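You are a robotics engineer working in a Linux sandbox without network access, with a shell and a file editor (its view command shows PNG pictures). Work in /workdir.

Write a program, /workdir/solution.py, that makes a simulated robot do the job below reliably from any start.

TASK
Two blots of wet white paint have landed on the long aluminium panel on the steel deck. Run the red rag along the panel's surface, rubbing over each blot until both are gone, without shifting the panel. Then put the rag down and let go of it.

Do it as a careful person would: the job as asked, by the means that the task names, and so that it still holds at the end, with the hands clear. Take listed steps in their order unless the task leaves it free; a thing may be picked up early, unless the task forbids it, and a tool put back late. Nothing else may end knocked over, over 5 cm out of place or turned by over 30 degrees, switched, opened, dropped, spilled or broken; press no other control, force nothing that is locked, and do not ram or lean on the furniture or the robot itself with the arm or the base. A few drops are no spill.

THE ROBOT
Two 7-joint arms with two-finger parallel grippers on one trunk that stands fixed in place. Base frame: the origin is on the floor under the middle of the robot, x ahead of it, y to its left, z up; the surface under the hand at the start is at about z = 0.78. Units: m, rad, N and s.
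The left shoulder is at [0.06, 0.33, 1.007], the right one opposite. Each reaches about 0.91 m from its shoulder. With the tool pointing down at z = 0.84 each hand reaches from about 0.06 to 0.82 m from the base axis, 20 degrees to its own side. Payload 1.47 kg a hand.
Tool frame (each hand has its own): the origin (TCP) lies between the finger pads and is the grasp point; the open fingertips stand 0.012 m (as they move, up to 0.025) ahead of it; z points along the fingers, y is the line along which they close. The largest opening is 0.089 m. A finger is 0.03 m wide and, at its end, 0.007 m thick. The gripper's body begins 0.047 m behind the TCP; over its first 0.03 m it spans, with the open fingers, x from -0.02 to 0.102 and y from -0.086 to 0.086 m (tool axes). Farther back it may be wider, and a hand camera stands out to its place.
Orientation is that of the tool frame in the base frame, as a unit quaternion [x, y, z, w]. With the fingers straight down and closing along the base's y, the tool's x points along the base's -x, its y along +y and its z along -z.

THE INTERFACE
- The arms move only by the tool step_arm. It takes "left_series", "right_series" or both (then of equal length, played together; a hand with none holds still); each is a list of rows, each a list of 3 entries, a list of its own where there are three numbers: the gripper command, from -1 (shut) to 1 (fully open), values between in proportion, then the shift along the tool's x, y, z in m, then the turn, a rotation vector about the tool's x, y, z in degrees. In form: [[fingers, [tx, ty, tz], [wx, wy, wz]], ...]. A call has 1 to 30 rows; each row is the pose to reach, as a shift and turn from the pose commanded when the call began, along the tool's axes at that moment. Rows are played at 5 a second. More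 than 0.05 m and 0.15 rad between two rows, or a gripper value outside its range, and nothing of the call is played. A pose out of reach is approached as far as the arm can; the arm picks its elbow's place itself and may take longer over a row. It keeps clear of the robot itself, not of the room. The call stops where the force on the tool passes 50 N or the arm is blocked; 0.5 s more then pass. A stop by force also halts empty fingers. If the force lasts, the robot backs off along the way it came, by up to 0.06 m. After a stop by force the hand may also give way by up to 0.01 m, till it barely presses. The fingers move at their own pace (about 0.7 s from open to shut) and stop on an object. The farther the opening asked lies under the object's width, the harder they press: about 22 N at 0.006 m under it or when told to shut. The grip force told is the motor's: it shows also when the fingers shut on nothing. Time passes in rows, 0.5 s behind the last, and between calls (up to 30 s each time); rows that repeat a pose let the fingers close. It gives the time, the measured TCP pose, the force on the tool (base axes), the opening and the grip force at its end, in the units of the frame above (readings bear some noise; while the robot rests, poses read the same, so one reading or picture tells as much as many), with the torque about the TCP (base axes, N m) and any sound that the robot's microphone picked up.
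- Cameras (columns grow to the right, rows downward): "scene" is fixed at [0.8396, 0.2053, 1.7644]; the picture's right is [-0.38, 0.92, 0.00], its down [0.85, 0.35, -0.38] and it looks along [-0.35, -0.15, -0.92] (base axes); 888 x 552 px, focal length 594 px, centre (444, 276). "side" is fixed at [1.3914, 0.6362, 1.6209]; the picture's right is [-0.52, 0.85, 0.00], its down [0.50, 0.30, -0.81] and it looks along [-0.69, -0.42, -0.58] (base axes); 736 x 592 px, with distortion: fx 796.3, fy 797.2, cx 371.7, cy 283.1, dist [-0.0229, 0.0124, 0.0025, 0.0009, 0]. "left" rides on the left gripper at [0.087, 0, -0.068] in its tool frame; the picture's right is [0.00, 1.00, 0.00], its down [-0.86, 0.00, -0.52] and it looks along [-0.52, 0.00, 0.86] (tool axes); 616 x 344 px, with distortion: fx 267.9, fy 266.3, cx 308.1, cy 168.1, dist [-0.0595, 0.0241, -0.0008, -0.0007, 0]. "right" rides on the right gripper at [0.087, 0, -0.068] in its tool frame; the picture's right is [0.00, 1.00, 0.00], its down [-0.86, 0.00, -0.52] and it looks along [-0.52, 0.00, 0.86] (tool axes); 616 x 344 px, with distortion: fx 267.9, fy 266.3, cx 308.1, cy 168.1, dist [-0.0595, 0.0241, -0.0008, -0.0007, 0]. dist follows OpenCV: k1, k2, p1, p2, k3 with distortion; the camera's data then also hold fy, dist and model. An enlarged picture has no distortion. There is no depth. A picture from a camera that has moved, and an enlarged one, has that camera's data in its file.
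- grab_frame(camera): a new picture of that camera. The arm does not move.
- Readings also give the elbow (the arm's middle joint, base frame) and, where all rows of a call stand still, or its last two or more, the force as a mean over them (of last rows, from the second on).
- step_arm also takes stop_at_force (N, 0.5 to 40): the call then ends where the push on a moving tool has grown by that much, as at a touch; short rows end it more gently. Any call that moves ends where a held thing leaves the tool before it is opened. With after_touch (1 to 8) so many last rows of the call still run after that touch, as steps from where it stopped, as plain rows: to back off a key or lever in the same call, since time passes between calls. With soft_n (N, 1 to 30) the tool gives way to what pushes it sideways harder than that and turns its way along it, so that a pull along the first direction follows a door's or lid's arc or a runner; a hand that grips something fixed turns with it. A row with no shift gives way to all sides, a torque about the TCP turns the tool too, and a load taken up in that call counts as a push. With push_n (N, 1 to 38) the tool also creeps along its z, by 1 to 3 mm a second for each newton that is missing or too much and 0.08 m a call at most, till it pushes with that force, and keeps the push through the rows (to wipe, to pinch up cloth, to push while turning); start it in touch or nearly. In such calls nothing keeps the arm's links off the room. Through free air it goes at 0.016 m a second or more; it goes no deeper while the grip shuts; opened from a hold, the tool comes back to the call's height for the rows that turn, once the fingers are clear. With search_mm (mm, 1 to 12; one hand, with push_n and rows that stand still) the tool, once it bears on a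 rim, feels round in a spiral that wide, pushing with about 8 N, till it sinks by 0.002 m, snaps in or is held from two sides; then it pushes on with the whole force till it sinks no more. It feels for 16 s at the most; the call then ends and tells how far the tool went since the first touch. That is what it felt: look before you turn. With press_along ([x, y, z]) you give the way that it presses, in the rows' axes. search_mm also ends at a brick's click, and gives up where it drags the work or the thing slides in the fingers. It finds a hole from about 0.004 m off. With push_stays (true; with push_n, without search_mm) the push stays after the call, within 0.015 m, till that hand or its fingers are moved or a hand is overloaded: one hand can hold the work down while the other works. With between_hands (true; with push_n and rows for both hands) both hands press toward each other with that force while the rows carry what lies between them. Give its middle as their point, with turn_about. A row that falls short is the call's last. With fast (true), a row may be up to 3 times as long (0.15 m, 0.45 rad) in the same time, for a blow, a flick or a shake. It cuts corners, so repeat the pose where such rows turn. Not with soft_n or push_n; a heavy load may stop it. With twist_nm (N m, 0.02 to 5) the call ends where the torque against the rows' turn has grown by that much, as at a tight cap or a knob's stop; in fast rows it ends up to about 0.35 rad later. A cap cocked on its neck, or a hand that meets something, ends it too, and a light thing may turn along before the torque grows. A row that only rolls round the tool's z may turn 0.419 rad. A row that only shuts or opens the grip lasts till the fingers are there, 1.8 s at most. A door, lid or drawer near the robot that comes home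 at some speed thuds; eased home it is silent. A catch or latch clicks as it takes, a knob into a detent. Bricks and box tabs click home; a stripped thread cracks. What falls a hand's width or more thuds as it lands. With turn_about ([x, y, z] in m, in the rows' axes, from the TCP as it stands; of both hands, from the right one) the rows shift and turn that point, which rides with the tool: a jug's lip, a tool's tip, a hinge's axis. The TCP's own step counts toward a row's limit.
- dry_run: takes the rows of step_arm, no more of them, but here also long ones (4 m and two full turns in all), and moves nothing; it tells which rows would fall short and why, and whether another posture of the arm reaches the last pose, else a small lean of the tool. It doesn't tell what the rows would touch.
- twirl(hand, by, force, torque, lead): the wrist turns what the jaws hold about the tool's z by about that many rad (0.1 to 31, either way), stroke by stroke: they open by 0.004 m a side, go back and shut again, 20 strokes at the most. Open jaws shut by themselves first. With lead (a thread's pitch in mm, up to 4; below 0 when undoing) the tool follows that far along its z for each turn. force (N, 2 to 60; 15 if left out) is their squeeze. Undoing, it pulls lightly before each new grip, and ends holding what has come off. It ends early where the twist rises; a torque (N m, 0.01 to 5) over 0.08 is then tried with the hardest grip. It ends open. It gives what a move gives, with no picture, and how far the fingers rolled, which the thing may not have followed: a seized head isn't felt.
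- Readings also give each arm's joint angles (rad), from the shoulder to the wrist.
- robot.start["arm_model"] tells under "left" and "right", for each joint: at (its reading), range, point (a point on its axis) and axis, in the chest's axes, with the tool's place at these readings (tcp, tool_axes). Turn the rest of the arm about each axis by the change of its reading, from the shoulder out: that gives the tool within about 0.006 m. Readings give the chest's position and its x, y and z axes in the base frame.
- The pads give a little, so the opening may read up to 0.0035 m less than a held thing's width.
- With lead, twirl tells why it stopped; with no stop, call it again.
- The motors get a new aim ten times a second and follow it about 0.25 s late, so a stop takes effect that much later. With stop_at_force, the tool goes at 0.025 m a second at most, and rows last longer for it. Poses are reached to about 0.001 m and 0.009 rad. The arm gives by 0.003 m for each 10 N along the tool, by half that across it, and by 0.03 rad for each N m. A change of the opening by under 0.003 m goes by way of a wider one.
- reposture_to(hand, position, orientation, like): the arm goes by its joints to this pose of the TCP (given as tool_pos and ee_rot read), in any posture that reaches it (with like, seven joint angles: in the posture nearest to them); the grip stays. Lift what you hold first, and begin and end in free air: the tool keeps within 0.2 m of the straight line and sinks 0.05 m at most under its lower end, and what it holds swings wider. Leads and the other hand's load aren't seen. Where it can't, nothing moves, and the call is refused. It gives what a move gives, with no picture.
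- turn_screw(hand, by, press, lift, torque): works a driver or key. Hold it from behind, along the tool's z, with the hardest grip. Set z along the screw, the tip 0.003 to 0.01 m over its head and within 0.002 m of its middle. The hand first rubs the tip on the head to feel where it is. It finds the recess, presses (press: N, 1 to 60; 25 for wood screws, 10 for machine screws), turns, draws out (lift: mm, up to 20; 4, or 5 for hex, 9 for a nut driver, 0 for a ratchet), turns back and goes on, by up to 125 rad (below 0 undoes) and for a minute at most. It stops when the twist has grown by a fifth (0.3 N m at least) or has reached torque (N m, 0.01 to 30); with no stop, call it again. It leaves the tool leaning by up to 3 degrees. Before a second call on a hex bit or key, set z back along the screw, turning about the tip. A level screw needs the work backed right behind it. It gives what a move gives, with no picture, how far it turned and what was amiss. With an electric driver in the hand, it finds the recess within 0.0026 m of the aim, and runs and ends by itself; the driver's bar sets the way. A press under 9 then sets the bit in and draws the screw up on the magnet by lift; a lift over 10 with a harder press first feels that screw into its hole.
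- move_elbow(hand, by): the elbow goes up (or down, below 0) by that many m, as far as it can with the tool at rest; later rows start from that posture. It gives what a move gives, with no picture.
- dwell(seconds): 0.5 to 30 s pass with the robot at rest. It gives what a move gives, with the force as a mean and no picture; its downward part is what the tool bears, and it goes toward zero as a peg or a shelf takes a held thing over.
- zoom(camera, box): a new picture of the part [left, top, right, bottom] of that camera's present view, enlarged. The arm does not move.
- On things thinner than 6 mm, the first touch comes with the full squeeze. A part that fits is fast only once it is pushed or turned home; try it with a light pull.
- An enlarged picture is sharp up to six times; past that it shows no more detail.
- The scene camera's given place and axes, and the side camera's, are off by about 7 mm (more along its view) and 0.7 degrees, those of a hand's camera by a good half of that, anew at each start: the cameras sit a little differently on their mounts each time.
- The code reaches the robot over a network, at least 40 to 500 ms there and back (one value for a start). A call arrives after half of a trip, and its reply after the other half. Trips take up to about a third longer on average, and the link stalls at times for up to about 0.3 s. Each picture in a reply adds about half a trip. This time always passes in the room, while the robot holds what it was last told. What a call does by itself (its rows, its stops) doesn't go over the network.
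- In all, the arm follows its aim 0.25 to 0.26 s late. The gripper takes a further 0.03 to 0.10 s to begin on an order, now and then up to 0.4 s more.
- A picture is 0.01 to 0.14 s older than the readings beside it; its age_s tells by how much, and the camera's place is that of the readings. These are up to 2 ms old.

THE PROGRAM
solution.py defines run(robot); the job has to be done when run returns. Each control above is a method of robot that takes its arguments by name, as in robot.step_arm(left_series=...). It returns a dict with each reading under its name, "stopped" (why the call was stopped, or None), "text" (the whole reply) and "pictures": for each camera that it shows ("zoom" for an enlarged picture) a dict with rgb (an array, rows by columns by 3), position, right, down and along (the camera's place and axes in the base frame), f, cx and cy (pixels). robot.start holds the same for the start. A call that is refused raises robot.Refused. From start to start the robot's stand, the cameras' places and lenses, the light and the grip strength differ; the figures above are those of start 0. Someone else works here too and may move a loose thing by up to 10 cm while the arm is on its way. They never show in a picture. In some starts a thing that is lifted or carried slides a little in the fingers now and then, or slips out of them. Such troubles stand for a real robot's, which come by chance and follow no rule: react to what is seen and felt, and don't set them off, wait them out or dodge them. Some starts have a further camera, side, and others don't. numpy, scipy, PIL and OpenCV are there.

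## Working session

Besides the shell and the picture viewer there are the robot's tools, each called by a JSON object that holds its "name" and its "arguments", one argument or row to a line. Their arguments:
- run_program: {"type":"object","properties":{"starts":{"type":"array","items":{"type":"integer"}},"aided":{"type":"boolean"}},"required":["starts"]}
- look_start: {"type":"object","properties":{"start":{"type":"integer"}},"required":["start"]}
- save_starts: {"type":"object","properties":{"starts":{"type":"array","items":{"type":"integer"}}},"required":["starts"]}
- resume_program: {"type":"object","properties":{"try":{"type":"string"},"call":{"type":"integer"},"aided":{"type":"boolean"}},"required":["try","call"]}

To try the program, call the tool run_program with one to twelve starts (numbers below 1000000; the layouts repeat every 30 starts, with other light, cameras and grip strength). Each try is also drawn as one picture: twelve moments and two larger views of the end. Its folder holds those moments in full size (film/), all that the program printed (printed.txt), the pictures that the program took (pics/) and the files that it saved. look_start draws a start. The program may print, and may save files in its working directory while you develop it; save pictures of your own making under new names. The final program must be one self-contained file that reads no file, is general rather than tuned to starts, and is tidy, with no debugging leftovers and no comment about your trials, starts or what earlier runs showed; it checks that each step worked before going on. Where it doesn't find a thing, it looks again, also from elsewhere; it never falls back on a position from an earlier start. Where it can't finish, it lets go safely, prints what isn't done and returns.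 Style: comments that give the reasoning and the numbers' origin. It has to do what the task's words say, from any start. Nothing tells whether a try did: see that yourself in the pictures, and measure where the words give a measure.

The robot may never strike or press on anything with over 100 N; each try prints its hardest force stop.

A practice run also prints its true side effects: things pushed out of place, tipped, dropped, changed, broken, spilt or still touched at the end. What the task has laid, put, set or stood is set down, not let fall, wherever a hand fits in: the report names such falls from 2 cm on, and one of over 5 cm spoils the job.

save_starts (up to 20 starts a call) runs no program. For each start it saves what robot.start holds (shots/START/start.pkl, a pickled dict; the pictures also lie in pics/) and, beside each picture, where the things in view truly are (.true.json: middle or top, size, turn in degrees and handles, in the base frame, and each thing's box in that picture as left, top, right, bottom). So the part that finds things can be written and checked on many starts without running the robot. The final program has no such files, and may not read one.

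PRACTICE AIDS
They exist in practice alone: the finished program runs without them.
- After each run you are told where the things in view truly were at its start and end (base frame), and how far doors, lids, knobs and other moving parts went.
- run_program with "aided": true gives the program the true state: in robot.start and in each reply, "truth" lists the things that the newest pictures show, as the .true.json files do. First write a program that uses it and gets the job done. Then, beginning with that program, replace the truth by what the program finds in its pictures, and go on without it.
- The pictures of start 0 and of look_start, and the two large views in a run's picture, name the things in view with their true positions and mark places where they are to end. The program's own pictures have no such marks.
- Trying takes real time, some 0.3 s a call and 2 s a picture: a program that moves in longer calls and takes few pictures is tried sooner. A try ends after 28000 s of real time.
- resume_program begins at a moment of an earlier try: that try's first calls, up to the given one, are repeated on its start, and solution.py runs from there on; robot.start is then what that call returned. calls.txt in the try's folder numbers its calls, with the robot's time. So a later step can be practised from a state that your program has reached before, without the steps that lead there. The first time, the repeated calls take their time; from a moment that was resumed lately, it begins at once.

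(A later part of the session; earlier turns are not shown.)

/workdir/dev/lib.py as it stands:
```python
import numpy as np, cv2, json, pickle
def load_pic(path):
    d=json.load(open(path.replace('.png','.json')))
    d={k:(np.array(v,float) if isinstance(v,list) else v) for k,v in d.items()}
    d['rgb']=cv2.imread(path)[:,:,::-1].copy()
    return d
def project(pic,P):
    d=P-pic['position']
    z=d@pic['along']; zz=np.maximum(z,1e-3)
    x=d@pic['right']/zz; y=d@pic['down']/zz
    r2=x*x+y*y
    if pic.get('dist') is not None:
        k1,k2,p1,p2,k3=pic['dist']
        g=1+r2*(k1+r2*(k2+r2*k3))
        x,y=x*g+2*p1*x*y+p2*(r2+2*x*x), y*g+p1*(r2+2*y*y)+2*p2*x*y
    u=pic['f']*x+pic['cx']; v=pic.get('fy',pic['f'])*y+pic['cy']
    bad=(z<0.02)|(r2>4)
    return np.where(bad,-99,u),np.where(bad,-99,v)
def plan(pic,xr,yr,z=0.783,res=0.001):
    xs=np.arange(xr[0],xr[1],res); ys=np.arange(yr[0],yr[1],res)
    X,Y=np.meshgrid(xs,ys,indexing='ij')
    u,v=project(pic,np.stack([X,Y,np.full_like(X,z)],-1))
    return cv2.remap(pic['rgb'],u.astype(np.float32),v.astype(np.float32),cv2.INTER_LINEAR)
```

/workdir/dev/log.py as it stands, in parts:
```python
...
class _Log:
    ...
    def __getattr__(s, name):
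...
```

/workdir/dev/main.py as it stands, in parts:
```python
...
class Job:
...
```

{"name": "run_program", "arguments": {
  "starts": [31123,587,517,22150]
}}

```text
start 31123: the program ran to its end; ended at 284 s after 136 calls; force stops 0; side effects: none; picture: runs/027_start31123/film.png
truly, at the start (base frame, m): rag middle [0.652, 0.128, 0.783]; aluminium sheet middle [0.57, -0.35, 0.781], turned 0.0 degrees; steel test plate middle [0.45, 0.3, 0.783], turned -87.0 degrees; steel test plate middle [0.45, 0.445, 0.783], turned -94.0 degrees
truly, at the end (base frame, m): rag middle [0.55, 0.117, 0.792]; steel test plate middle [0.45, 0.445, 0.783], turned -94.0 degrees; steel test plate middle [0.45, 0.3, 0.783], turned -87.0 degrees; small offcut middle [0.451, 0.6, 0.787], turned -40.0 degrees; scrap tin middle [0.45, 0.62, 0.802], turned -88.0 degrees; aluminium sheet middle [0.57, -0.35, 0.781], turned 0.0 degrees; small offcut middle [0.41, 0.641, 0.787], turned -90.0 degrees; small offcut middle [0.493, 0.639, 0.787], turned 10.0 degrees; quench pot middle [0.61, 0.63, 0.835], turned -90.0 degrees
truly, parts that move: near left strap turns from 0 (shut) to 50 (open) degrees: 0 at the start, 0 to 0 on the way, 0 at the end; near right strap turns from 0 (shut) to 50 (open) degrees: -0 at the start, -0 to -0 on the way, -0 at the end
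25.8 ez=1.21 q=[1.0, -0.001, 0.0, -0.002] j=[0.0, 0.7, -0.6, 1.6, 0.4, 1.0, -0.7]  
#118 t=251.4 r n=14 {'stop_at_force': 3} p=[0.5984, -0.5989, 0.82] Fz=2.1 w=0.0082 ff=25.3 ez=1.21 q=[1.0, -0.001, 0.002, 0.0] j=[0.0, 0.7, -0.6, 1.6, 0.5, 1.0, -0.7] stopped in row 8 ( 
#119 t=256.2 r n=21 {'push_n': 5} p=[0.5986, -0.4346, 0.8185] Fz=5.9 w=0.0082 ff=25.4 ez=1.24 q=[1.0, -0.001, 0.001, 0.001] j=[0.3, 0.5, -0.6, 1.9, 0.4, 0.8, -0.4]  
#120 t=257.4 r n=3 {} p=[0.5974, -0.4332, 0.8459] Fz=0.5 w=0.0082 ff=25.8 ez=1.25 q=[1.0, -0.001, -0.002, 0.0] j=[0.4, 0.5, -0.6, 1.9, 0.3, 0.9, -0.4]  
#121 t=262.4 r n=22 {} p=[0.5826, -0.1047, 0.8456] Fz=0.0 w=0.0082 ff=25.7 ez=1.24 q=[1.0, -0.002, -0.002, 0.0] j=[0.8, 0.5, -0.5, 1.8, 0.3, 0.9, 0.2]  
#122 t=266.0 r n=15 {} p=[0.5718, 0.1192, 0.8469] Fz=-0.8 w=0.0082 ff=25.6 ez=1.15 q=[1.0, -0.001, -0.001, 0.0] j=[0.9, 0.9, -0.4, 1.1, 0.3, 1.2, 0.6]  
#123 t=268.2 r n=14 {'stop_at_force': 3} p=[0.5711, 0.1186, 0.8187] Fz=1.7 w=0.0082 ff=26.0 ez=1.14 q=[1.0, -0.001, -0.001, 0.0] j=[0.9, 0.9, -0.3, 1.1, 0.3, 1.1, 0.6] stopped in row 8 ( 
#124 t=269.2 r n=2 {} p=[0.5708, 0.1185, 0.8188] Fz=0.1 w=0.0583 ff=0.1 ez=1.14 q=[1.0, -0.001, 0.003, 0.001] j=[0.9, 0.9, -0.4, 1.1, 0.3, 1.1, 0.6]  
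#125 t=270.8 r n=5 {} p=[0.5715, 0.1192, 0.9002] Fz=-0.5 w=0.0583 ff=0.1 ez=1.16 q=[1.0, -0.001, -0.001, -0.001] j=[0.9, 0.9, -0.4, 1.0, 0.3, 1.3, 0.6]  
#126 t=275.9 r n=22 {} p=[0.4261, -0.2004, 1.0956] Fz=0.3 w=0.0887 ff=0.2 ez=1.30 q=[0.185, 0.983, 0.0, -0.002] j=[0.8, -0.3, -0.4, 2.0, -0.1, 1.5, -2.3]  
#127 t=277.0 r n=3 {} p=[0.4031, -0.2403, 1.1185] Fz=-0.6 w=0.0887 ff=0.0 ez=1.29 q=[0.003, 1.0, 0.001, 0.003] j=[0.8, -0.5, -0.4, 2.0, -0.2, 1.6, -2.7]  
#128 grab_frame {'camera': 'right'} 
#129 t=278.1 r n=1 {} p=[0.4033, -0.242, 1.1196] Fz=0.0 w=0.0887 ff=0.0 ez=1.29 q=[-0.001, 1.0, 0.001, -0.003] j=[0.8, -0.4, -0.4, 2.0, -0.2, 1.6, -2.7]  
#130 grab_frame {'camera': 'right'} 
#131 zoom {'camera': 'right', 'box': [44, 117, 276, 218]} 
#132 t=281.0 r n=6 {} p=[0.4046, -0.0281, 1.1201] Fz=-0.1 w=0.0887 ff=0.0 ez=1.30 q=[0.0, 1.0, -0.001, 0.002] j=[0.9, -0.1, -0.2, 1.7, -0.0, 1.5, -2.4]  
#133 grab_frame {'camera': 'right'} 
#134 zoom {'camera': 'right', 'box': [94, 116, 321, 216]} 
#135 t=283.6 r n=5 {} p=[0.421, -0.2181, 1.118] Fz=0.1 w=0.0887 ff=0.1 ez=1.30 q=[-0.001, 1.0, -0.003, -0.003] j=[0.8, -0.4, -0.4, 1.9, -0.1, 1.6, -2.7]  
#136 grab_frame {'camera': 'scene'} 
Done: no paint is left to be seen, and the rag lies beside the panel.

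start 587: the program ran to its end; ended at 231 s after 121 calls; force stops 0; side effects: none; picture: runs/027_start587/film.png
truly, at the start (base frame, m): rag middle [0.652, 0.128, 0.783]; aluminium sheet middle [0.57, -0.35, 0.781], turned 0.0 degrees; steel test plate middle [0.45, 0.3, 0.783], turned -87.0 degrees; steel test plate middle [0.45, 0.445, 0.783], turned -94.0 degrees; near left strap middle [0.877, -0.166, 0.805], turned to 0.0 degrees (shut 0.0, open 50.0); near left strap nut middle [0.892, -0.143, 0.812], turned -90.0 degrees; degreaser spray bottle middle [0.92, 0.3, 0.892], turned -120.0 degrees
truly, at the end (base frame, m): rag middle [0.578, 0.101, 0.79]; steel test plate middle [0.45, 0.445, 0.783], turned -94.0 degrees; steel test plate middle [0.45, 0.3, 0.783], turned -87.0 degrees; small offcut middle [0.451, 0.6, 0.787], turned -40.0 degrees; scrap tin middle [0.45, 0.62, 0.802], turned -88.0 degrees; small offcut middle [0.411, 0.641, 0.787], turned -90.0 degrees; aluminium sheet middle [0.57, -0.35, 0.781], turned 0.0 degrees; small offcut middle [0.493, 0.639, 0.787], turned 10.0 degrees; quench pot middle [0.61, 0.63, 0.835], turned -90.0 degrees
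truly, parts that move: near left strap turns from 0 (shut) to 50 (open) degrees: 0 at the start, 0 to 0 on the way, 0 at the end; near right strap turns from 0 (shut) to 50 (open) degrees: -0 at the start, -0 to -0 on the way, -0 at the end; degreaser spray bottle trigger turns from 0 (shut) to 20 (open) degrees: -0 at the start, -0 to -0 on the way, -0 at the end
 ez=1.22 q=[1.0, -0.001, -0.002, 0.0] j=[1.2, 0.7, -1.0, 1.8, 0.6, 1.0, -0.0]  
#103 t=204.0 r n=4 {} p=[0.5918, -0.1722, 0.8528] Fz=-1.0 w=0.0098 ff=22.8 ez=1.22 q=[1.0, 0.0, 0.002, 0.001] j=[1.1, 0.7, -1.0, 1.8, 0.6, 1.0, -0.1]  
#104 t=206.0 r n=15 {'stop_at_force': 3} p=[0.5936, -0.1737, 0.8278] Fz=2.3 w=0.0098 ff=22.9 ez=1.21 q=[1.0, 0.0, 0.003, 0.002] j=[1.1, 0.7, -1.0, 1.8, 0.7, 1.0, -0.1] stopped in row 7 ( 
#105 t=210.0 r n=17 {'push_n': 5} p=[0.5905, -0.0409, 0.8252] Fz=4.5 w=0.0098 ff=23.5 ez=1.18 q=[1.0, -0.001, 0.001, 0.0] j=[1.1, 0.8, -0.8, 1.6, 0.7, 1.1, 0.1]  
#106 t=211.2 r n=3 {} p=[0.5887, -0.0395, 0.8537] Fz=-1.2 w=0.0098 ff=23.4 ez=1.19 q=[1.0, -0.001, -0.003, -0.002] j=[1.1, 0.8, -0.9, 1.6, 0.6, 1.1, 0.1]  
#107 t=213.8 r n=10 {} p=[0.5731, 0.1086, 0.8531] Fz=-0.9 w=0.0098 ff=23.7 ez=1.14 q=[1.0, -0.001, 0.001, 0.001] j=[1.1, 1.0, -0.8, 1.1, 0.6, 1.3, 0.4]  
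#108 t=216.2 r n=15 {'stop_at_force': 3} p=[0.5713, 0.1095, 0.8188] Fz=2.2 w=0.0098 ff=23.5 ez=1.13 q=[1.0, -0.001, 0.001, 0.001] j=[1.1, 1.0, -0.7, 1.1, 0.7, 1.2, 0.4] stopped in row 9 ( 
#109 t=217.7 r n=2 {} p=[0.5713, 0.1086, 0.8184] Fz=0.3 w=0.0575 ff=0.3 ez=1.13 q=[1.0, -0.001, -0.002, -0.001] j=[1.1, 1.0, -0.7, 1.1, 0.7, 1.2, 0.4]  
#110 t=219.3 r n=5 {} p=[0.5716, 0.1085, 0.9017] Fz=-1.4 w=0.0575 ff=0.0 ez=1.15 q=[1.0, -0.001, -0.001, -0.001] j=[1.1, 0.9, -0.7, 1.0, 0.6, 1.4, 0.5]  
#111 t=224.3 r n=22 {} p=[0.4263, -0.2093, 1.0945] Fz=-0.1 w=0.0886 ff=0.0 ez=1.29 q=[0.189, 0.982, 0.0, 0.002] j=[1.3, -0.5, -0.8, 2.0, -0.3, 1.5, -2.1]  
#112 t=225.5 r n=3 {} p=[0.4084, -0.2569, 1.1204] Fz=-0.3 w=0.0886 ff=0.1 ez=1.26 q=[0.005, 1.0, -0.002, 0.001] j=[1.3, -0.6, -0.8, 2.0, -0.4, 1.7, -2.5]  
#113 grab_frame {'camera': 'right'} 
#114 t=226.6 r n=1 {} p=[0.4081, -0.2556, 1.1198] Fz=-0.3 w=0.0886 ff=0.1 ez=1.27 q=[0.005, 1.0, -0.004, 0.0] j=[1.3, -0.6, -0.8, 2.0, -0.4, 1.7, -2.5]  
#115 grab_frame {'camera': 'right'} 
#116 zoom {'camera': 'right', 'box': [48, 115, 280, 216]} 
#117 t=228.8 r n=6 {} p=[0.4055, -0.0369, 1.1214] Fz=0.2 w=0.0886 ff=0.0 ez=1.30 q=[0.002, 1.0, 0.004, -0.001] j=[1.6, -0.1, -0.8, 1.7, -0.1, 1.5, -2.4]  
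#118 grab_frame {'camera': 'right'} 
#119 zoom {'camera': 'right', 'box': [89, 115, 317, 217]} 
#120 t=230.8 r n=5 {} p=[0.4223, -0.2224, 1.1189] Fz=-0.3 w=0.0886 ff=0.0 ez=1.28 q=[-0.001, 1.0, 0.0, 0.001] j=[1.4, -0.5, -0.8, 1.9, -0.4, 1.6, -2.5]  
#121 grab_frame {'camera': 'scene'} 
Done: no paint is left to be seen, and the rag lies beside the panel.

start 517: the program ran to its end; ended at 243 s after 121 calls; force stops 0; side effects: none; picture: runs/027_start517/film.png
truly, at the start (base frame, m): rag middle [0.702, 0.178, 0.783]; aluminium sheet middle [0.62, -0.3, 0.781], turned 0.0 degrees; steel test plate middle [0.5, 0.35, 0.783], turned -87.0 degrees
truly, at the end (base frame, m): rag middle [0.56, 0.154, 0.791]; steel test plate middle [0.5, 0.495, 0.783], turned -94.0 degrees; steel test plate middle [0.5, 0.35, 0.783], turned -87.0 degrees; aluminium sheet middle [0.62, -0.3, 0.781], turned 0.0 degrees; small offcut middle [0.501, 0.65, 0.787], turned -40.0 degrees; scrap tin middle [0.5, 0.67, 0.802], turned -88.0 degrees; small offcut middle [0.46, 0.691, 0.787], turned -90.0 degrees; small offcut middle [0.543, 0.689, 0.787], turned 10.0 degrees
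truly, parts that move: degreaser spray bottle trigger turns from 0 (shut) to 20 (open) degrees: -0 at the start, -0 to -0 on the way, -0 at the end; near left strap turns from 0 (shut) to 50 (open) degrees: 0 at the start, 0 to 0 on the way, 0 at the end; near right strap turns from 0 (shut) to 50 (open) degrees: -0 at the start, -0 to -0 on the way, -0 at the end
0.0093 ff=27.6 ez=1.22 q=[1.0, -0.004, 0.0, 0.001] j=[0.3, 0.6, -0.4, 1.6, 0.3, 1.0, -0.3]  
#103 t=213.2 r n=13 {'stop_at_force': 3} p=[0.6615, -0.3863, 0.8193] Fz=2.5 w=0.0093 ff=27.5 ez=1.21 q=[1.0, -0.003, 0.001, -0.003] j=[0.2, 0.7, -0.4, 1.6, 0.3, 0.9, -0.3] stopped in row 7 ( 
#104 t=217.4 r n=18 {'push_n': 5} p=[0.6615, -0.2495, 0.8174] Fz=5.7 w=0.0093 ff=27.6 ez=1.21 q=[1.0, -0.002, 0.002, 0.004] j=[0.4, 0.7, -0.4, 1.6, 0.3, 0.9, -0.0]  
#105 t=218.7 r n=3 {} p=[0.6607, -0.2486, 0.845] Fz=1.0 w=0.0093 ff=27.7 ez=1.22 q=[1.0, -0.002, -0.003, -0.003] j=[0.4, 0.6, -0.4, 1.6, 0.3, 1.0, -0.0]  
#106 t=223.7 r n=22 {} p=[0.567, 0.0651, 0.8435] Fz=-1.1 w=0.0093 ff=27.9 ez=1.19 q=[1.0, -0.002, 0.001, -0.001] j=[0.9, 0.7, -0.3, 1.4, 0.2, 1.1, 0.5]  
#107 t=225.9 r n=8 {} p=[0.5377, 0.1672, 0.8443] Fz=0.6 w=0.0093 ff=27.9 ez=1.14 q=[1.0, -0.003, 0.001, -0.001] j=[0.9, 0.9, -0.2, 1.0, 0.2, 1.2, 0.7]  
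#108 t=228.2 r n=13 {'stop_at_force': 3} p=[0.539, 0.1679, 0.8168] Fz=1.5 w=0.0093 ff=27.6 ez=1.13 q=[1.0, -0.003, 0.001, -0.002] j=[0.9, 1.0, -0.2, 1.0, 0.2, 1.2, 0.7] stopped in row 8 ( 
#109 t=229.6 r n=2 {} p=[0.5382, 0.1676, 0.8165] Fz=0.6 w=0.058 ff=0.1 ez=1.13 q=[1.0, -0.003, -0.001, 0.003] j=[0.9, 1.0, -0.2, 1.0, 0.2, 1.2, 0.7]  
#110 t=231.2 r n=5 {} p=[0.5386, 0.1672, 0.9] Fz=-0.3 w=0.058 ff=0.1 ez=1.14 q=[1.0, -0.003, 0.0, 0.0] j=[0.9, 0.9, -0.2, 0.9, 0.2, 1.4, 0.7]  
#111 t=236.2 r n=22 {} p=[0.4623, -0.1571, 1.0931] Fz=0.0 w=0.0889 ff=0.0 ez=1.31 q=[0.187, 0.982, 0.004, -0.001] j=[0.5, -0.1, -0.1, 1.8, -0.0, 1.4, -2.3]  
#112 t=237.4 r n=3 {} p=[0.4508, -0.1982, 1.1189] Fz=-0.6 w=0.0889 ff=0.1 ez=1.30 q=[-0.002, 1.0, -0.003, 0.0] j=[0.5, -0.2, -0.2, 1.8, -0.0, 1.5, -2.8]  
#113 grab_frame {'camera': 'right'} 
#114 t=238.5 r n=1 {} p=[0.4504, -0.2003, 1.1201] Fz=0.5 w=0.0889 ff=0.0 ez=1.30 q=[0.004, 1.0, 0.0, 0.001] j=[0.5, -0.2, -0.2, 1.8, -0.0, 1.5, -2.8]  
#115 grab_frame {'camera': 'right'} 
#116 zoom {'camera': 'right', 'box': [43, 116, 277, 217]} 
#117 t=240.7 r n=6 {} p=[0.4505, 0.0203, 1.1198] Fz=-0.4 w=0.0889 ff=0.2 ez=1.28 q=[0.0, 1.0, -0.001, 0.0] j=[0.7, 0.2, 0.0, 1.4, -0.0, 1.6, -2.4]  
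#118 grab_frame {'camera': 'right'} 
#119 zoom {'camera': 'right', 'box': [89, 117, 319, 218]} 
#120 t=243.0 r n=7 {} p=[0.4192, -0.2213, 1.1196] Fz=0.4 w=0.0889 ff=0.1 ez=1.30 q=[-0.001, 1.0, 0.002, 0.0] j=[0.6, -0.3, -0.2, 1.9, -0.1, 1.5, -2.8]  
#121 grab_frame {'camera': 'scene'} 
Done: no paint is left to be seen, and the rag lies beside the panel.

start 22150: the program ran to its end; ended at 380 s after 185 calls; force stops 0; side effects: none; picture: runs/027_start22150/film.png
truly, at the start (base frame, m): rag middle [0.652, 0.178, 0.783]; aluminium sheet middle [0.57, -0.3, 0.781], turned 0.0 degrees; steel test plate middle [0.45, 0.35, 0.783], turned -87.0 degrees; near left strap middle [0.877, -0.116, 0.805], turned to 0.0 degrees (shut 0.0, open 50.0); near left strap nut middle [0.892, -0.093, 0.812], turned -90.0 degrees; steel test plate middle [0.45, 0.495, 0.783], turned -94.0 degrees; near right strap middle [0.887, -0.479, 0.805], turned to -0.0 degrees (shut 0.0, open 50.0)
truly, at the end (base frame, m): rag middle [0.525, 0.145, 0.798]; steel test plate middle [0.45, 0.495, 0.783], turned -94.0 degrees; steel test plate middle [0.45, 0.35, 0.783], turned -87.0 degrees; aluminium sheet middle [0.57, -0.3, 0.781], turned 0.0 degrees; small offcut middle [0.451, 0.65, 0.787], turned -40.0 degrees; scrap tin middle [0.45, 0.67, 0.802], turned -88.0 degrees; small offcut middle [0.411, 0.691, 0.787], turned -90.0 degrees; small offcut middle [0.493, 0.689, 0.787], turned 10.0 degrees; quench pot middle [0.61, 0.68, 0.835], turned -90.0 degrees
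truly, parts that move: near left strap turns from 0 (shut) to 50 (open) degrees: 0 at the start, 0 to 0 on the way, 0 at the end; near right strap turns from 0 (shut) to 50 (open) degrees: -0 at the start, -0 to -0 on the way, -0 at the end; degreaser spray bottle trigger turns from 0 (shut) to 20 (open) degrees: -0 at the start, -0 to -0 on the way, -0 at the end
 w=0.0105 ff=27.5 ez=1.20 q=[1.0, -0.004, 0.004, 0.001] j=[0.1, 0.7, -0.6, 1.5, 0.4, 1.0, -0.6]  
#167 t=347.1 r n=14 {'stop_at_force': 3} p=[0.6379, -0.5531, 0.8203] Fz=0.3 w=0.0105 ff=27.7 ez=1.19 q=[1.0, -0.004, 0.004, 0.001] j=[0.0, 0.7, -0.5, 1.5, 0.4, 1.0, -0.6] stopped in row 8 ( 
#168 t=351.1 r n=17 {'push_n': 5} p=[0.6364, -0.4233, 0.8177] Fz=5.3 w=0.0105 ff=27.6 ez=1.22 q=[1.0, -0.003, 0.0, -0.002] j=[0.3, 0.6, -0.5, 1.7, 0.4, 0.9, -0.4]  
#169 t=352.3 r n=3 {} p=[0.6357, -0.4219, 0.845] Fz=-0.8 w=0.0105 ff=27.3 ez=1.23 q=[1.0, -0.003, -0.003, 0.001] j=[0.3, 0.6, -0.5, 1.7, 0.3, 1.0, -0.4]  
#170 t=357.3 r n=22 {} p=[0.5862, -0.103, 0.8466] Fz=0.2 w=0.0105 ff=27.5 ez=1.24 q=[1.0, -0.003, -0.003, -0.001] j=[0.8, 0.5, -0.4, 1.8, 0.3, 0.9, 0.2]  
#171 t=361.5 r n=18 {} p=[0.5445, 0.1596, 0.8452] Fz=-0.1 w=0.0105 ff=27.9 ez=1.14 q=[1.0, -0.003, 0.002, 0.0] j=[1.0, 0.9, -0.3, 1.0, 0.3, 1.2, 0.7]  
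#172 t=363.7 r n=14 {'stop_at_force': 3} p=[0.546, 0.1597, 0.8182] Fz=1.9 w=0.0105 ff=27.9 ez=1.13 q=[1.0, -0.003, 0.002, 0.0] j=[1.0, 1.0, -0.3, 1.0, 0.3, 1.2, 0.7] stopped in row 8 ( 
#173 t=364.7 r n=2 {} p=[0.5455, 0.1594, 0.8187] Fz=0.5 w=0.058 ff=0.1 ez=1.13 q=[1.0, -0.004, 0.001, 0.0] j=[1.0, 1.0, -0.3, 1.0, 0.3, 1.2, 0.7]  
#174 t=366.4 r n=5 {} p=[0.5449, 0.1601, 0.8999] Fz=0.3 w=0.058 ff=0.0 ez=1.15 q=[1.0, -0.004, 0.001, 0.0] j=[0.9, 0.9, -0.3, 0.9, 0.2, 1.4, 0.7]  
#175 t=371.4 r n=22 {} p=[0.4248, -0.1631, 1.0963] Fz=-0.6 w=0.089 ff=0.0 ez=1.30 q=[0.185, 0.983, -0.001, 0.0] j=[0.8, -0.3, -0.3, 1.9, -0.1, 1.5, -2.3]  
#176 t=372.8 r n=3 {} p=[0.406, -0.2044, 1.117] Fz=1.2 w=0.089 ff=0.0 ez=1.30 q=[0.003, 1.0, 0.0, -0.002] j=[0.8, -0.4, -0.3, 2.0, -0.1, 1.5, -2.7]  
#177 grab_frame {'camera': 'right'} 
#178 t=373.8 r n=1 {} p=[0.4071, -0.2046, 1.1211] Fz=-0.1 w=0.089 ff=0.0 ez=1.30 q=[-0.002, 1.0, 0.0, -0.002] j=[0.8, -0.4, -0.3, 1.9, -0.1, 1.6, -2.7]  
#179 grab_frame {'camera': 'right'} 
#180 zoom {'camera': 'right', 'box': [46, 117, 277, 217]} 
#181 t=376.8 r n=6 {} p=[0.407, 0.0084, 1.1213] Fz=0.2 w=0.089 ff=0.0 ez=1.30 q=[-0.001, 1.0, 0.002, 0.003] j=[0.9, 0.0, -0.1, 1.6, 0.0, 1.5, -2.4]  
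#182 grab_frame {'camera': 'right'} 
#183 zoom {'camera': 'right', 'box': [94, 114, 321, 215]} 
#184 t=379.7 r n=6 {} p=[0.4189, -0.2179, 1.1195] Fz=-0.4 w=0.089 ff=0.0 ez=1.30 q=[0.002, 1.0, -0.002, -0.003] j=[0.8, -0.4, -0.4, 1.9, -0.1, 1.6, -2.7]  
#185 grab_frame {'camera': 'scene'} 
Done: no paint is left to be seen, and the rag lies beside the panel.
```

```bash
cd /workdir && cp dev/main.py solution.py && ls -d runs/02* && for d in runs/020*; do echo "== $d"; head -14 $d/printed.txt | cut -c1-260; echo ...; grep -n "REFUSED\|reposture\|out of reach" $d/printed.txt | cut -c1-300; done; python3 dev/judge.py runs/020*
```

```text
runs/027_start22150
runs/027_start31123
runs/027_start517
runs/027_start587
== runs/020*
...head: cannot open 'runs/020*/printed.txt' for reading: No such file or directory
grep: runs/020*/printed.txt: No such file or directory
Traceback (most recent call last):
  File "/workdir/dev/judge.py", line 19, in <module>
    a,b=load_pic(sc[0]),load_pic(sc[-1])
                 ~~^^^
IndexError: list index out of range
```

View /workdir/v.png

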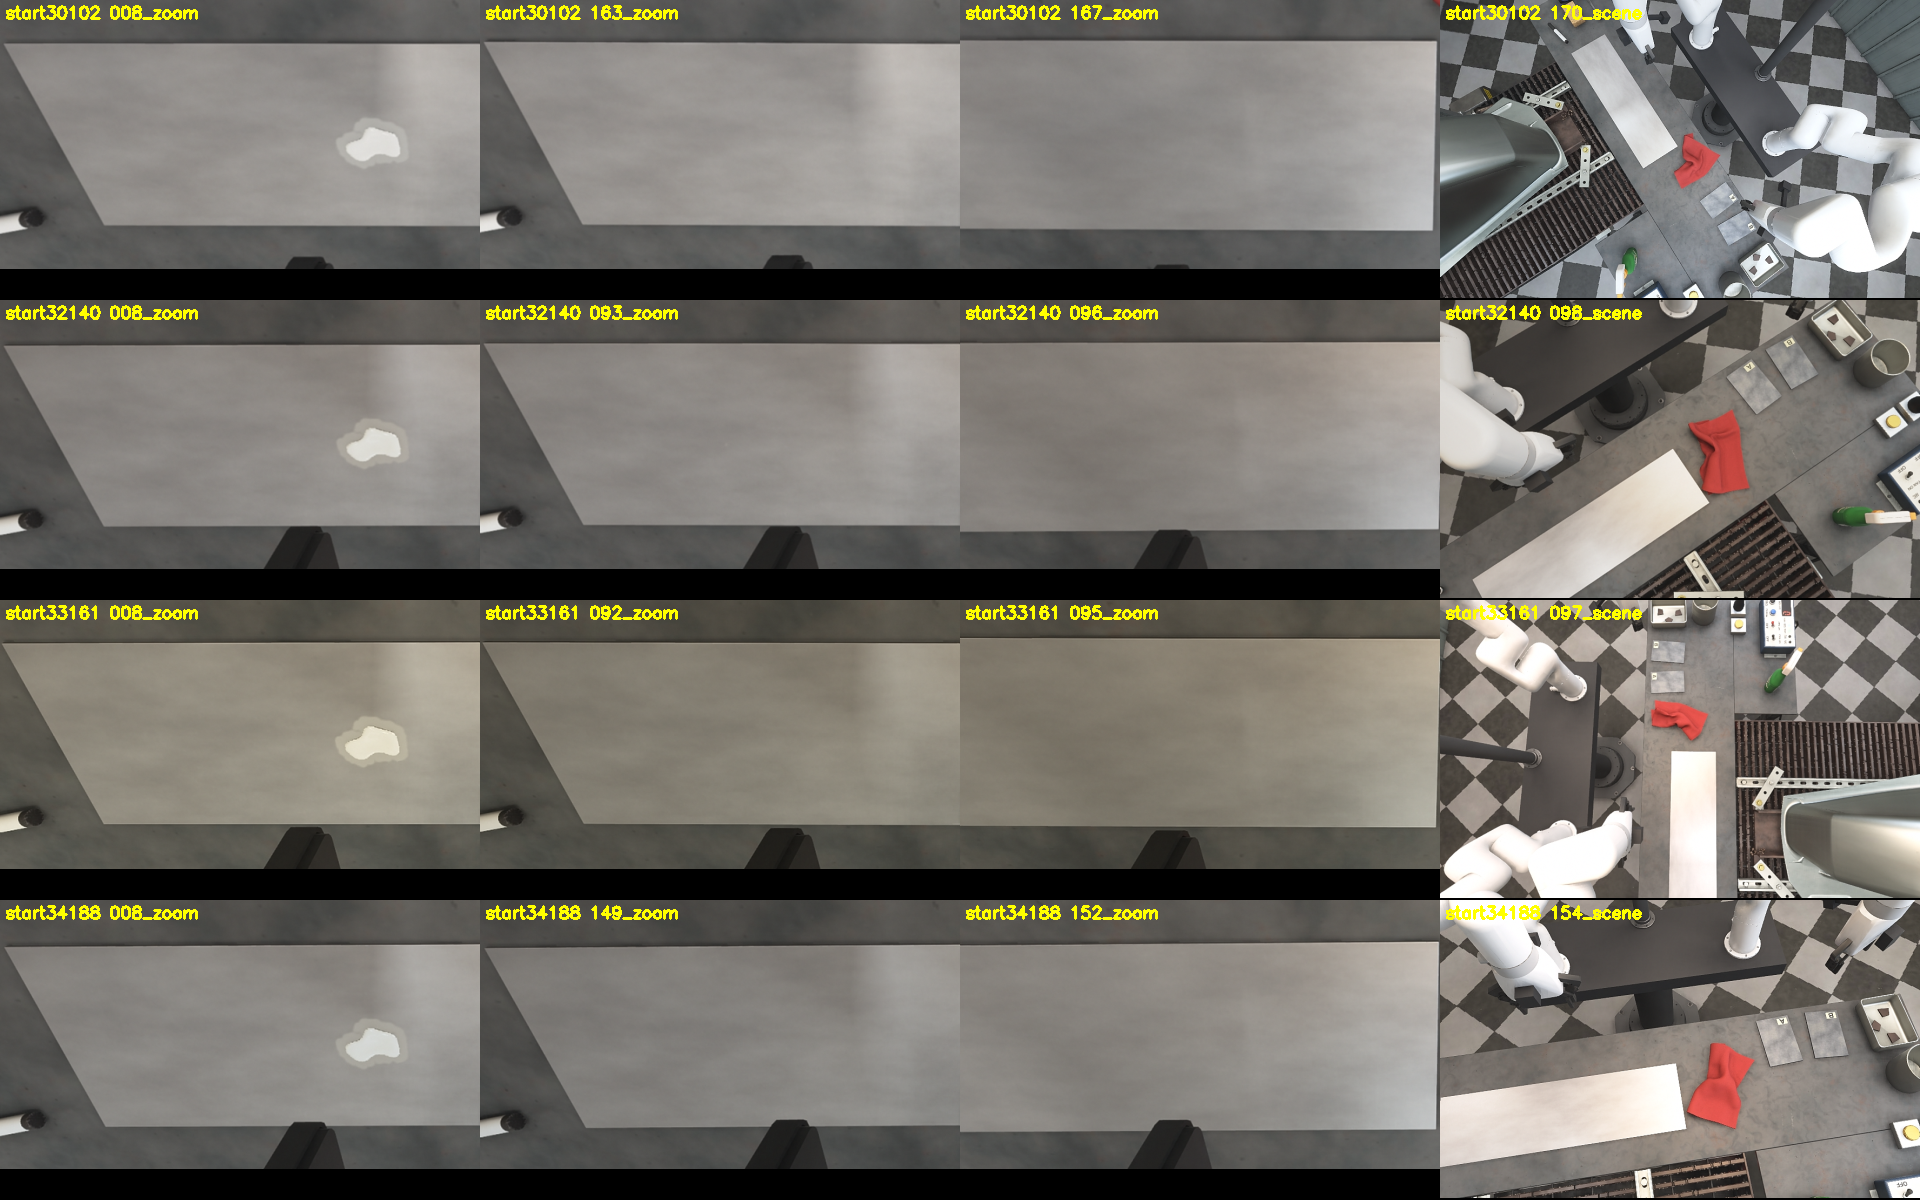

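```bash
cd /workdir && for d in runs/027*; do echo "== $d"; grep -n "REFUSED\|reposture\|out of reach" $d/printed.txt | cut -c1-260; done; head -9 runs/027_start587/printed.txt | cut -c1-150; python3 dev/judge.py runs/027*
```

```text
== runs/027_start22150
4:#4 reposture_to {'hand': 'right', 'position': [0.40649591366047066, -0.219289632735970 (8.2, [0.977, -0.44, -0.499, 1.967, -0.208, 1.564, -2.621], None)
== runs/027_start31123
4:#4 reposture_to {'hand': 'right', 'position': [0.41449999618530264, -0.245499998807907 (10.9, [0.953, -0.45, -0.536, 1.963, -0.227, 1.571, -2.677], None)
== runs/027_start517
9:#9 reposture_to {'hand': 'right', 'position': [0.45198247275149295, 0.0201051582659003 (9.0, [0.897, 0.199, -0.199, 1.36, 0.042, 1.588, -2.44], None)
== runs/027_start587
17:#17 reposture_to {'hand': 'left', 'position': [0.5235170205815183, 0.13080496569748515, (15.7, [0.67, 0.091, -0.281, 1.669, 0.028, 1.386, -2.759], None)
#1 grab_frame {'camera': 'scene'} 
#2 grab_frame {'camera': 'side'} 
#3 t=3.3 l n=10 {} p=[0.3984, 0.4276, 1.1196] Fz=-0.1 w=0.0887 ff=0.1 ez=1.30 q=[-0.249, 0.969, 0.0, 0.002] j=[-0.3, -0.4, -0.0, 2.0, 0.0, 1.5, -2.9] 
#4 t=5.0 r n=5 {} p=[0.4194, -0.2495, 1.1183] Fz=-0.2 w=0.0889 ff=0.1 ez=1.27 q=[0.0, 1.0, -0.001, 0.001] j=[1.4, -0.6, -0.8, 1.9, -0.4, 1.6, -2.5]  
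#5 grab_frame {'camera': 'right'} 
#6 t=6.2 r n=1 {} p=[0.4073, -0.2538, 1.1205] Fz=0.0 w=0.0889 ff=0.0 ez=1.27 q=[0.005, 1.0, 0.0, 0.001] j=[1.3, -0.6, -0.8, 2.0, -0.4, 1.7, -2.5]  
#7 grab_frame {'camera': 'right'} 
#8 t=7.3 r n=1 {} p=[0.4077, -0.2572, 1.1205] Fz=0.4 w=0.0889 ff=0.0 ez=1.26 q=[0.005, 1.0, 0.0, 0.0] j=[1.3, -0.6, -0.8, 2.0, -0.4, 1.7, -2.5]  
#9 grab_frame {'camera': 'right'} 
027_start22150 | edges moved: left +0.00mm(n=54), right hidden, far +0.00mm(n=188), near +0.00mm(n=168) | zooms 8 | Done: no paint is left to be seen, and the rag lies beside t
027_start31123 | edges moved: left +0.00mm(n=54), right hidden, far +0.00mm(n=212), near +0.00mm(n=212) | zooms 6 | Done: no paint is left to be seen, and the rag lies beside t
027_start517 | edges moved: left +0.00mm(n=44), right hidden, far +0.00mm(n=212), near +0.00mm(n=213) | zooms 6 | Done: no paint is left to be seen, and the rag lies beside t
027_start587 | edges moved: left +0.00mm(n=55), right +0.00mm(n=47), far +0.00mm(n=216), near +0.00mm(n=156) | zooms 6 | Done: no paint is left to be seen, and the rag lies beside t
```

View /workdir/v.png

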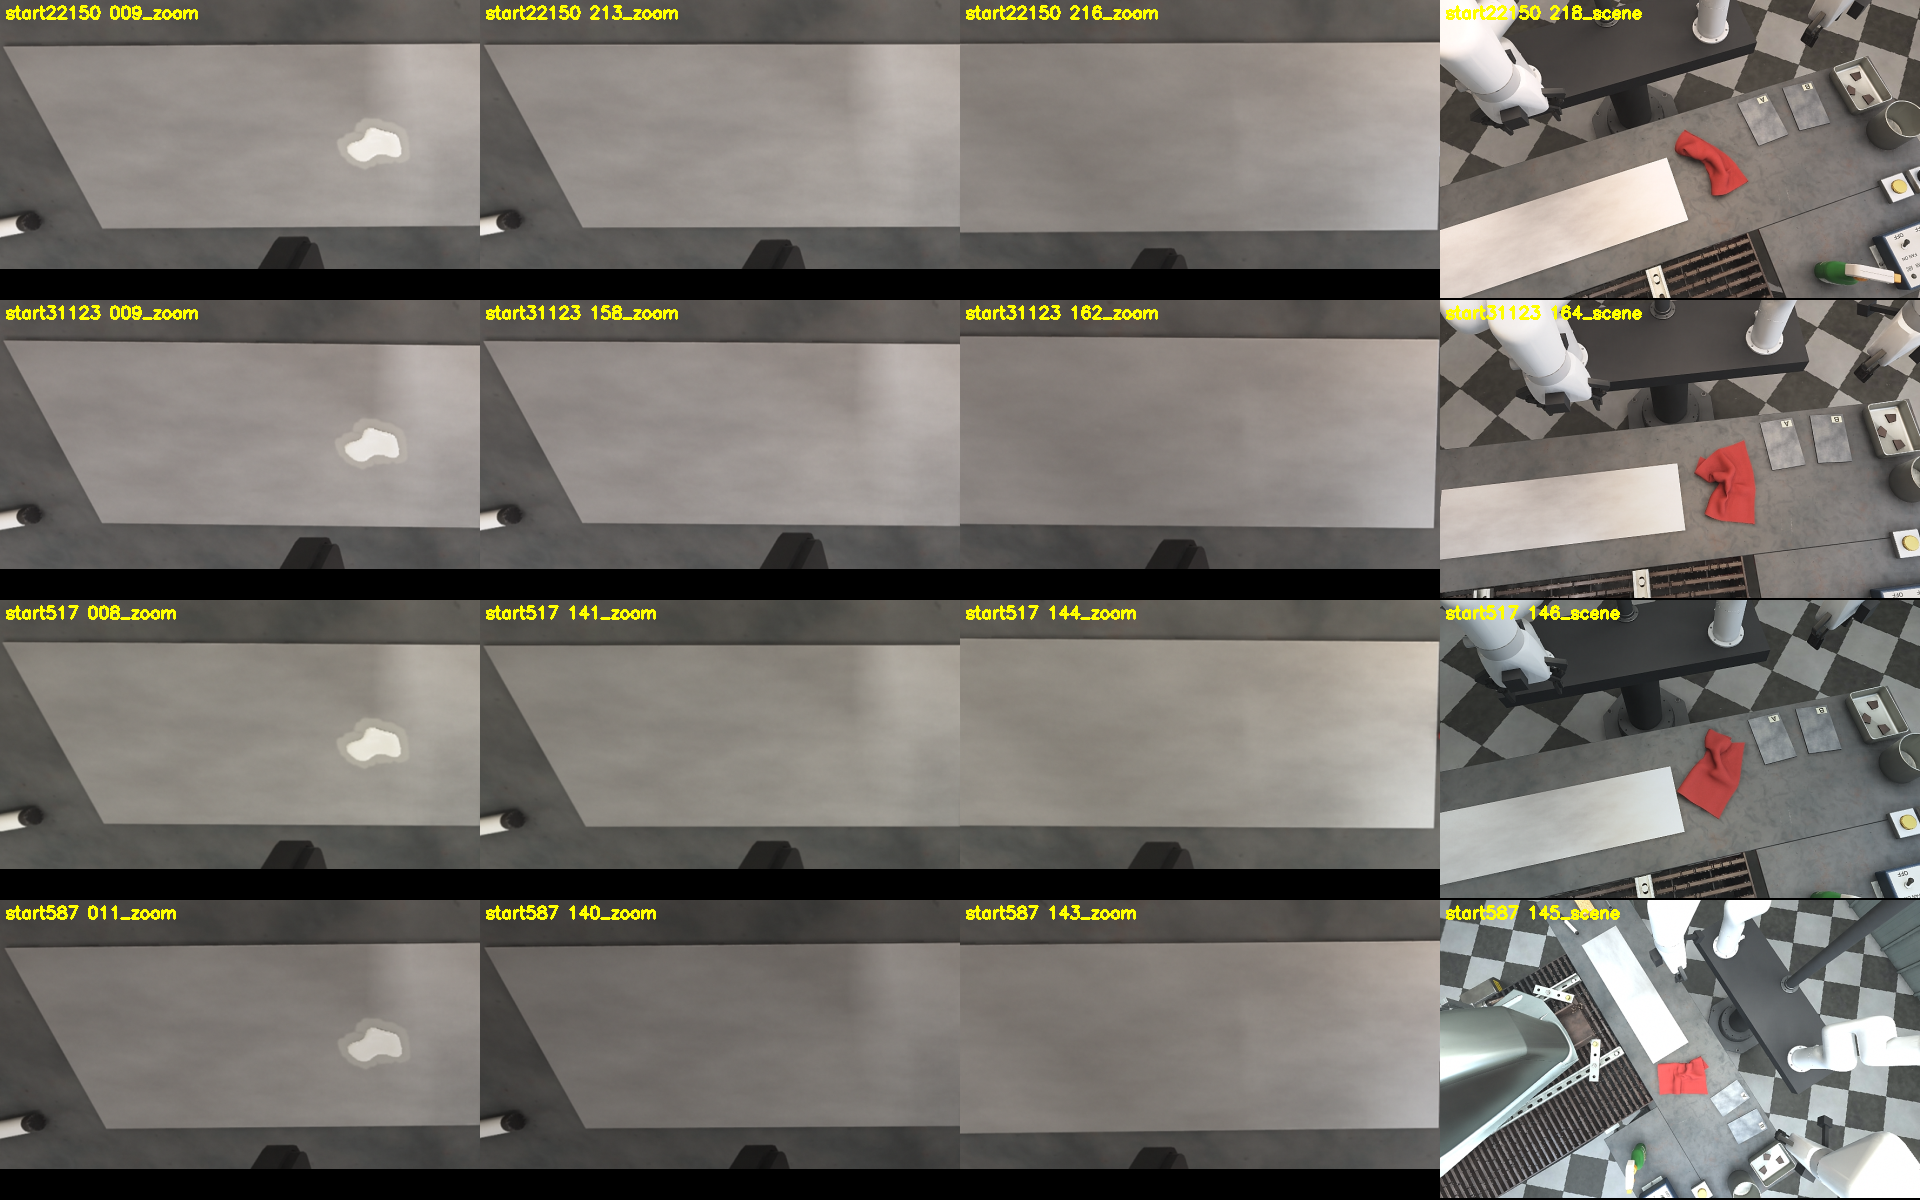

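```bash
cd /workdir && cat > dev/short.py <<'EOF'


# ---- development: no posture reset until the arm has fallen short once ----
_state = {"short": False}
_leave = Job.leave_safely
def _leave_safely(self):
    print("LEAVE_SAFELY"); _state["short"] = True; _leave(self)
Job.leave_safely = _leave_safely
def _reposture(s, **kw):
    if not _state["short"]:
        print("WITHHELD reposture"); raise s.Refused("withheld")
    return _Log.__getattr__(s, "reposture_to")(**kw)
_Log.reposture_to = _reposture
EOF
cat dev/main.py dev/log.py dev/short.py > solution.py; python3 - <<'EOF'
import pickle,glob,numpy as np
np.set_printoptions(precision=2,suppress=True,linewidth=200)
for f in sorted(glob.glob('/workdir/shots/[56]??/start.pkl')):
    s=pickle.load(open(f,'rb')); j=np.array(s['left_joint angles']); p=np.array(s['left_tool_pos'])
    if j[0]<0 or p[1]>0.3 or p[0]>0.58 or j[0]>2.2: print(f.split('/')[3],j,p,np.array(s['right_joint angles']))
EOF
```

```text
514 [ 1.9  -0.79 -1.43  1.74 -0.79  1.55 -2.6 ] [0.56 0.34 1.02] [ 0.92 -0.17 -0.42  2.13 -0.07  1.17 -2.61]
571 [-0.38  0.62  0.93  1.42 -0.5   1.34 -2.57] [0.63 0.16 0.97] [ 1.51 -0.86 -0.88  2.1  -0.63  1.66 -2.37]
592 [-0.47  0.35  0.78  1.66 -0.26  1.24 -2.79] [0.6  0.23 0.98] [ 1.34 -0.65 -0.77  2.15 -0.44  1.5  -2.42]
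593 [-0.46  0.5   0.93  1.59 -0.41  1.26 -2.61] [0.61 0.18 0.97] [-1.19  0.48  1.57  1.88 -0.5   1.29 -2.61]
597 [ 2.29 -0.73 -1.67  1.74 -0.74  1.37 -2.39] [0.57 0.19 0.96] [ 1.37 -0.61 -0.79  2.14 -0.42  1.47 -2.42]
```

{"name": "resume_program", "arguments": {
  "try": "018_start31123",
  "call": 29
}}

```text
start 31123: the program ran to its end; ended at 277 s after 122 calls; force stops 0; side effects: none; picture: runs/028_start31123/film.png
truly, at the start (base frame, m): rag middle [0.652, 0.128, 0.783]; aluminium sheet middle [0.57, -0.35, 0.781], turned 0.0 degrees; steel test plate middle [0.45, 0.3, 0.783], turned -87.0 degrees; steel test plate middle [0.45, 0.445, 0.783], turned -94.0 degrees
truly, at the end (base frame, m): rag middle [0.606, 0.114, 0.798]; steel test plate middle [0.45, 0.445, 0.783], turned -94.0 degrees; steel test plate middle [0.45, 0.3, 0.783], turned -87.0 degrees; small offcut middle [0.451, 0.6, 0.787], turned -40.0 degrees; scrap tin middle [0.45, 0.62, 0.802], turned -88.0 degrees; aluminium sheet middle [0.57, -0.35, 0.781], turned 0.0 degrees; small offcut middle [0.41, 0.641, 0.787], turned -90.0 degrees; small offcut middle [0.493, 0.639, 0.787], turned 10.0 degrees; quench pot middle [0.61, 0.63, 0.835], turned -90.0 degrees
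truly, parts that move: near left strap turns from 0 (shut) to 50 (open) degrees: 0 at the start, 0 to 0 on the way, 0 at the end; near right strap turns from 0 (shut) to 50 (open) degrees: -0 at the start, -0 to -0 on the way, -0 at the end
 0.8266] Fz=1.7 w=0.0151 ff=26.5 ez=1.22 q=[1.0, 0.0, 0.001, 0.003] j=[0.4, 0.6, -0.8, 1.8, 0.5, 0.9, -0.6] stopped in row 7 ( 
#104 t=251.8 r n=17 {'push_n': 5} p=[0.6055, -0.3396, 0.8239] Fz=3.5 w=0.0151 ff=26.4 ez=1.24 q=[1.0, 0.002, 0.001, 0.002] j=[0.6, 0.5, -0.7, 1.9, 0.5, 0.9, -0.3]  
#105 t=252.9 r n=3 {} p=[0.6052, -0.3399, 0.8523] Fz=-0.2 w=0.0151 ff=26.3 ez=1.25 q=[1.0, 0.001, 0.0, -0.004] j=[0.6, 0.5, -0.7, 1.9, 0.4, 0.9, -0.3]  
#106 t=258.1 r n=22 {} p=[0.5807, -0.0151, 0.8536] Fz=-0.4 w=0.0151 ff=26.5 ez=1.21 q=[1.0, 0.001, 0.0, -0.004] j=[1.0, 0.7, -0.6, 1.6, 0.4, 1.0, 0.3]  
#107 t=260.5 r n=9 {} p=[0.5697, 0.1194, 0.8488] Fz=0.3 w=0.0151 ff=26.5 ez=1.15 q=[1.0, 0.002, -0.001, 0.0] j=[1.0, 0.9, -0.5, 1.1, 0.4, 1.2, 0.5]  
#108 t=262.6 r n=14 {'stop_at_force': 3} p=[0.5701, 0.1197, 0.823] Fz=1.8 w=0.0151 ff=26.6 ez=1.13 q=[1.0, 0.001, -0.002, 0.003] j=[1.0, 1.0, -0.5, 1.1, 0.5, 1.2, 0.5] stopped in row 8 ( 
#109 t=263.6 r n=2 {} p=[0.57, 0.1192, 0.8226] Fz=-0.8 w=0.0576 ff=0.1 ez=1.13 q=[1.0, 0.001, -0.002, 0.003] j=[1.0, 1.0, -0.5, 1.1, 0.5, 1.2, 0.5]  
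#110 t=265.1 r n=4 {} p=[0.5705, 0.1195, 0.9001] Fz=-0.3 w=0.0574 ff=0.0 ez=1.15 q=[1.0, 0.001, 0.0, 0.002] j=[1.0, 0.9, -0.5, 1.0, 0.4, 1.4, 0.5]  
#111 t=270.1 r n=22 {} p=[0.4221, -0.2007, 1.0915] Fz=-0.9 w=0.0885 ff=0.0 ez=1.30 q=[0.187, 0.982, 0.004, 0.0] j=[1.0, -0.4, -0.6, 2.0, -0.2, 1.5, -2.2]  
#112 t=271.3 r n=3 {} p=[0.4031, -0.241, 1.1203] Fz=-0.1 w=0.0885 ff=0.0 ez=1.29 q=[-0.001, 1.0, 0.0, 0.001] j=[1.1, -0.5, -0.6, 2.0, -0.3, 1.6, -2.6]  
#113 grab_frame {'camera': 'right'} 
#114 t=272.4 r n=1 {} p=[0.4034, -0.2435, 1.1203] Fz=-0.2 w=0.0885 ff=0.1 ez=1.29 q=[0.0, 1.0, -0.001, -0.002] j=[1.1, -0.5, -0.6, 2.0, -0.3, 1.6, -2.6]  
#115 grab_frame {'camera': 'right'} 
#116 zoom {'camera': 'right', 'box': [47, 117, 277, 217]} 
#117 t=274.5 r n=6 {} p=[0.405, -0.0269, 1.1204] Fz=-0.2 w=0.0885 ff=0.1 ez=1.30 q=[0.001, 1.0, -0.001, -0.002] j=[1.2, -0.1, -0.4, 1.7, -0.0, 1.5, -2.4]  
#118 grab_frame {'camera': 'right'} 
#119 zoom {'camera': 'right', 'box': [93, 117, 320, 218]} 
#120 t=276.4 r n=5 {} p=[0.4176, -0.2203, 1.1196] Fz=0.1 w=0.0885 ff=0.0 ez=1.29 q=[0.0, 1.0, 0.003, 0.004] j=[1.1, -0.4, -0.6, 1.9, -0.2, 1.6, -2.6]  
#121 t=277.2 r n=1 {} p=[0.4203, -0.2498, 1.1202] Fz=1.6 w=0.0885 ff=0.1 ez=1.29 q=[0.001, 1.0, -0.002, -0.001] j=[1.1, -0.5, -0.6, 1.9, -0.3, 1.6, -2.7]  
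#122 grab_frame {'camera': 'right'} 
Done: no paint is left to be seen, and the rag lies beside the panel.
```

```bash
cd /workdir && cp dev/main.py solution.py && d=$(ls -d runs/* | tail -1) && echo $d && grep -n -B3 -A1 "LEAVE_SAFELY" $d/printed.txt | cut -c1-330; grep -n "REFUSED\|reposture" $d/printed.txt | cut -c1-200; tail -1 $d/printed.txt; python3 dev/judge.py $d
```

```text
runs/028_start31123
31-#21 grab_frame {'camera': 'right'} 
32-#22 t=66.0 r n=22 {} p=[0.461, 0.0011, 1.0752] Fz=-0.4 w=0.0582 ff=0.1 ez=1.08 q=[-0.003, 1.0, -0.005, 0.0] j=[-1.7, -1.5, 0.8, 1.4, 1.5, 2.4, 3.1]  ['right hand out of reach, approached as far as the arm can: row 1 (row 1: joint 7 at its end (1 is at the shoulder); short by 0.01 m and 0.122 rad)']
33-#23 t=66.8 r n=22 {} p=[0.461, 0.0011, 1.0752] Fz=-0.2 w=0.0582 ff=0.1 ez=1.08 q=[-0.003, 1.0, -0.005, 0.0] j=[-1.7, -1.5, 0.8, 1.4, 1.5, 2.4, 3.1]  ['right hand out of reach, approached as far as the arm can: row 1 (row 1: joint 7 at its end (1 is at the shoulder); short by 0.009 m and 0.122 rad)']
34:LEAVE_SAFELY
35-#24 t=69.0 r n=7 {} p=[0.4228, -0.2526, 1.1211] Fz=-0.5 w=0.0888 ff=0.0 ez=1.10 q=[-0.001, 1.0, 0.003, -0.002] j=[-1.9, -1.4, 0.7, 1.8, 1.1, 2.4, 2.3]  
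2:WITHHELD reposture
5:WITHHELD reposture
8:WITHHELD reposture
11:WITHHELD reposture
14:WITHHELD reposture
17:WITHHELD reposture
21:WITHHELD reposture
25:WITHHELD reposture
27:WITHHELD reposture
30:WITHHELD reposture
36:#25 reposture_to {'hand': 'right', 'position': [0.42, -0.25, 1.12], 'like': [1.0, -0.4, (75.3, [0.949, -0.429, -0.552, 1.946, -0.222, 1.573, -2.702], None)
Done: no paint is left to be seen, and the rag lies beside the panel.
028_start31123 | edges moved: left +0.00mm(n=49), right hidden, far +0.00mm(n=211), near +0.00mm(n=211) | zooms 6 | Done: no paint is left to be seen, and the rag lies beside t
```

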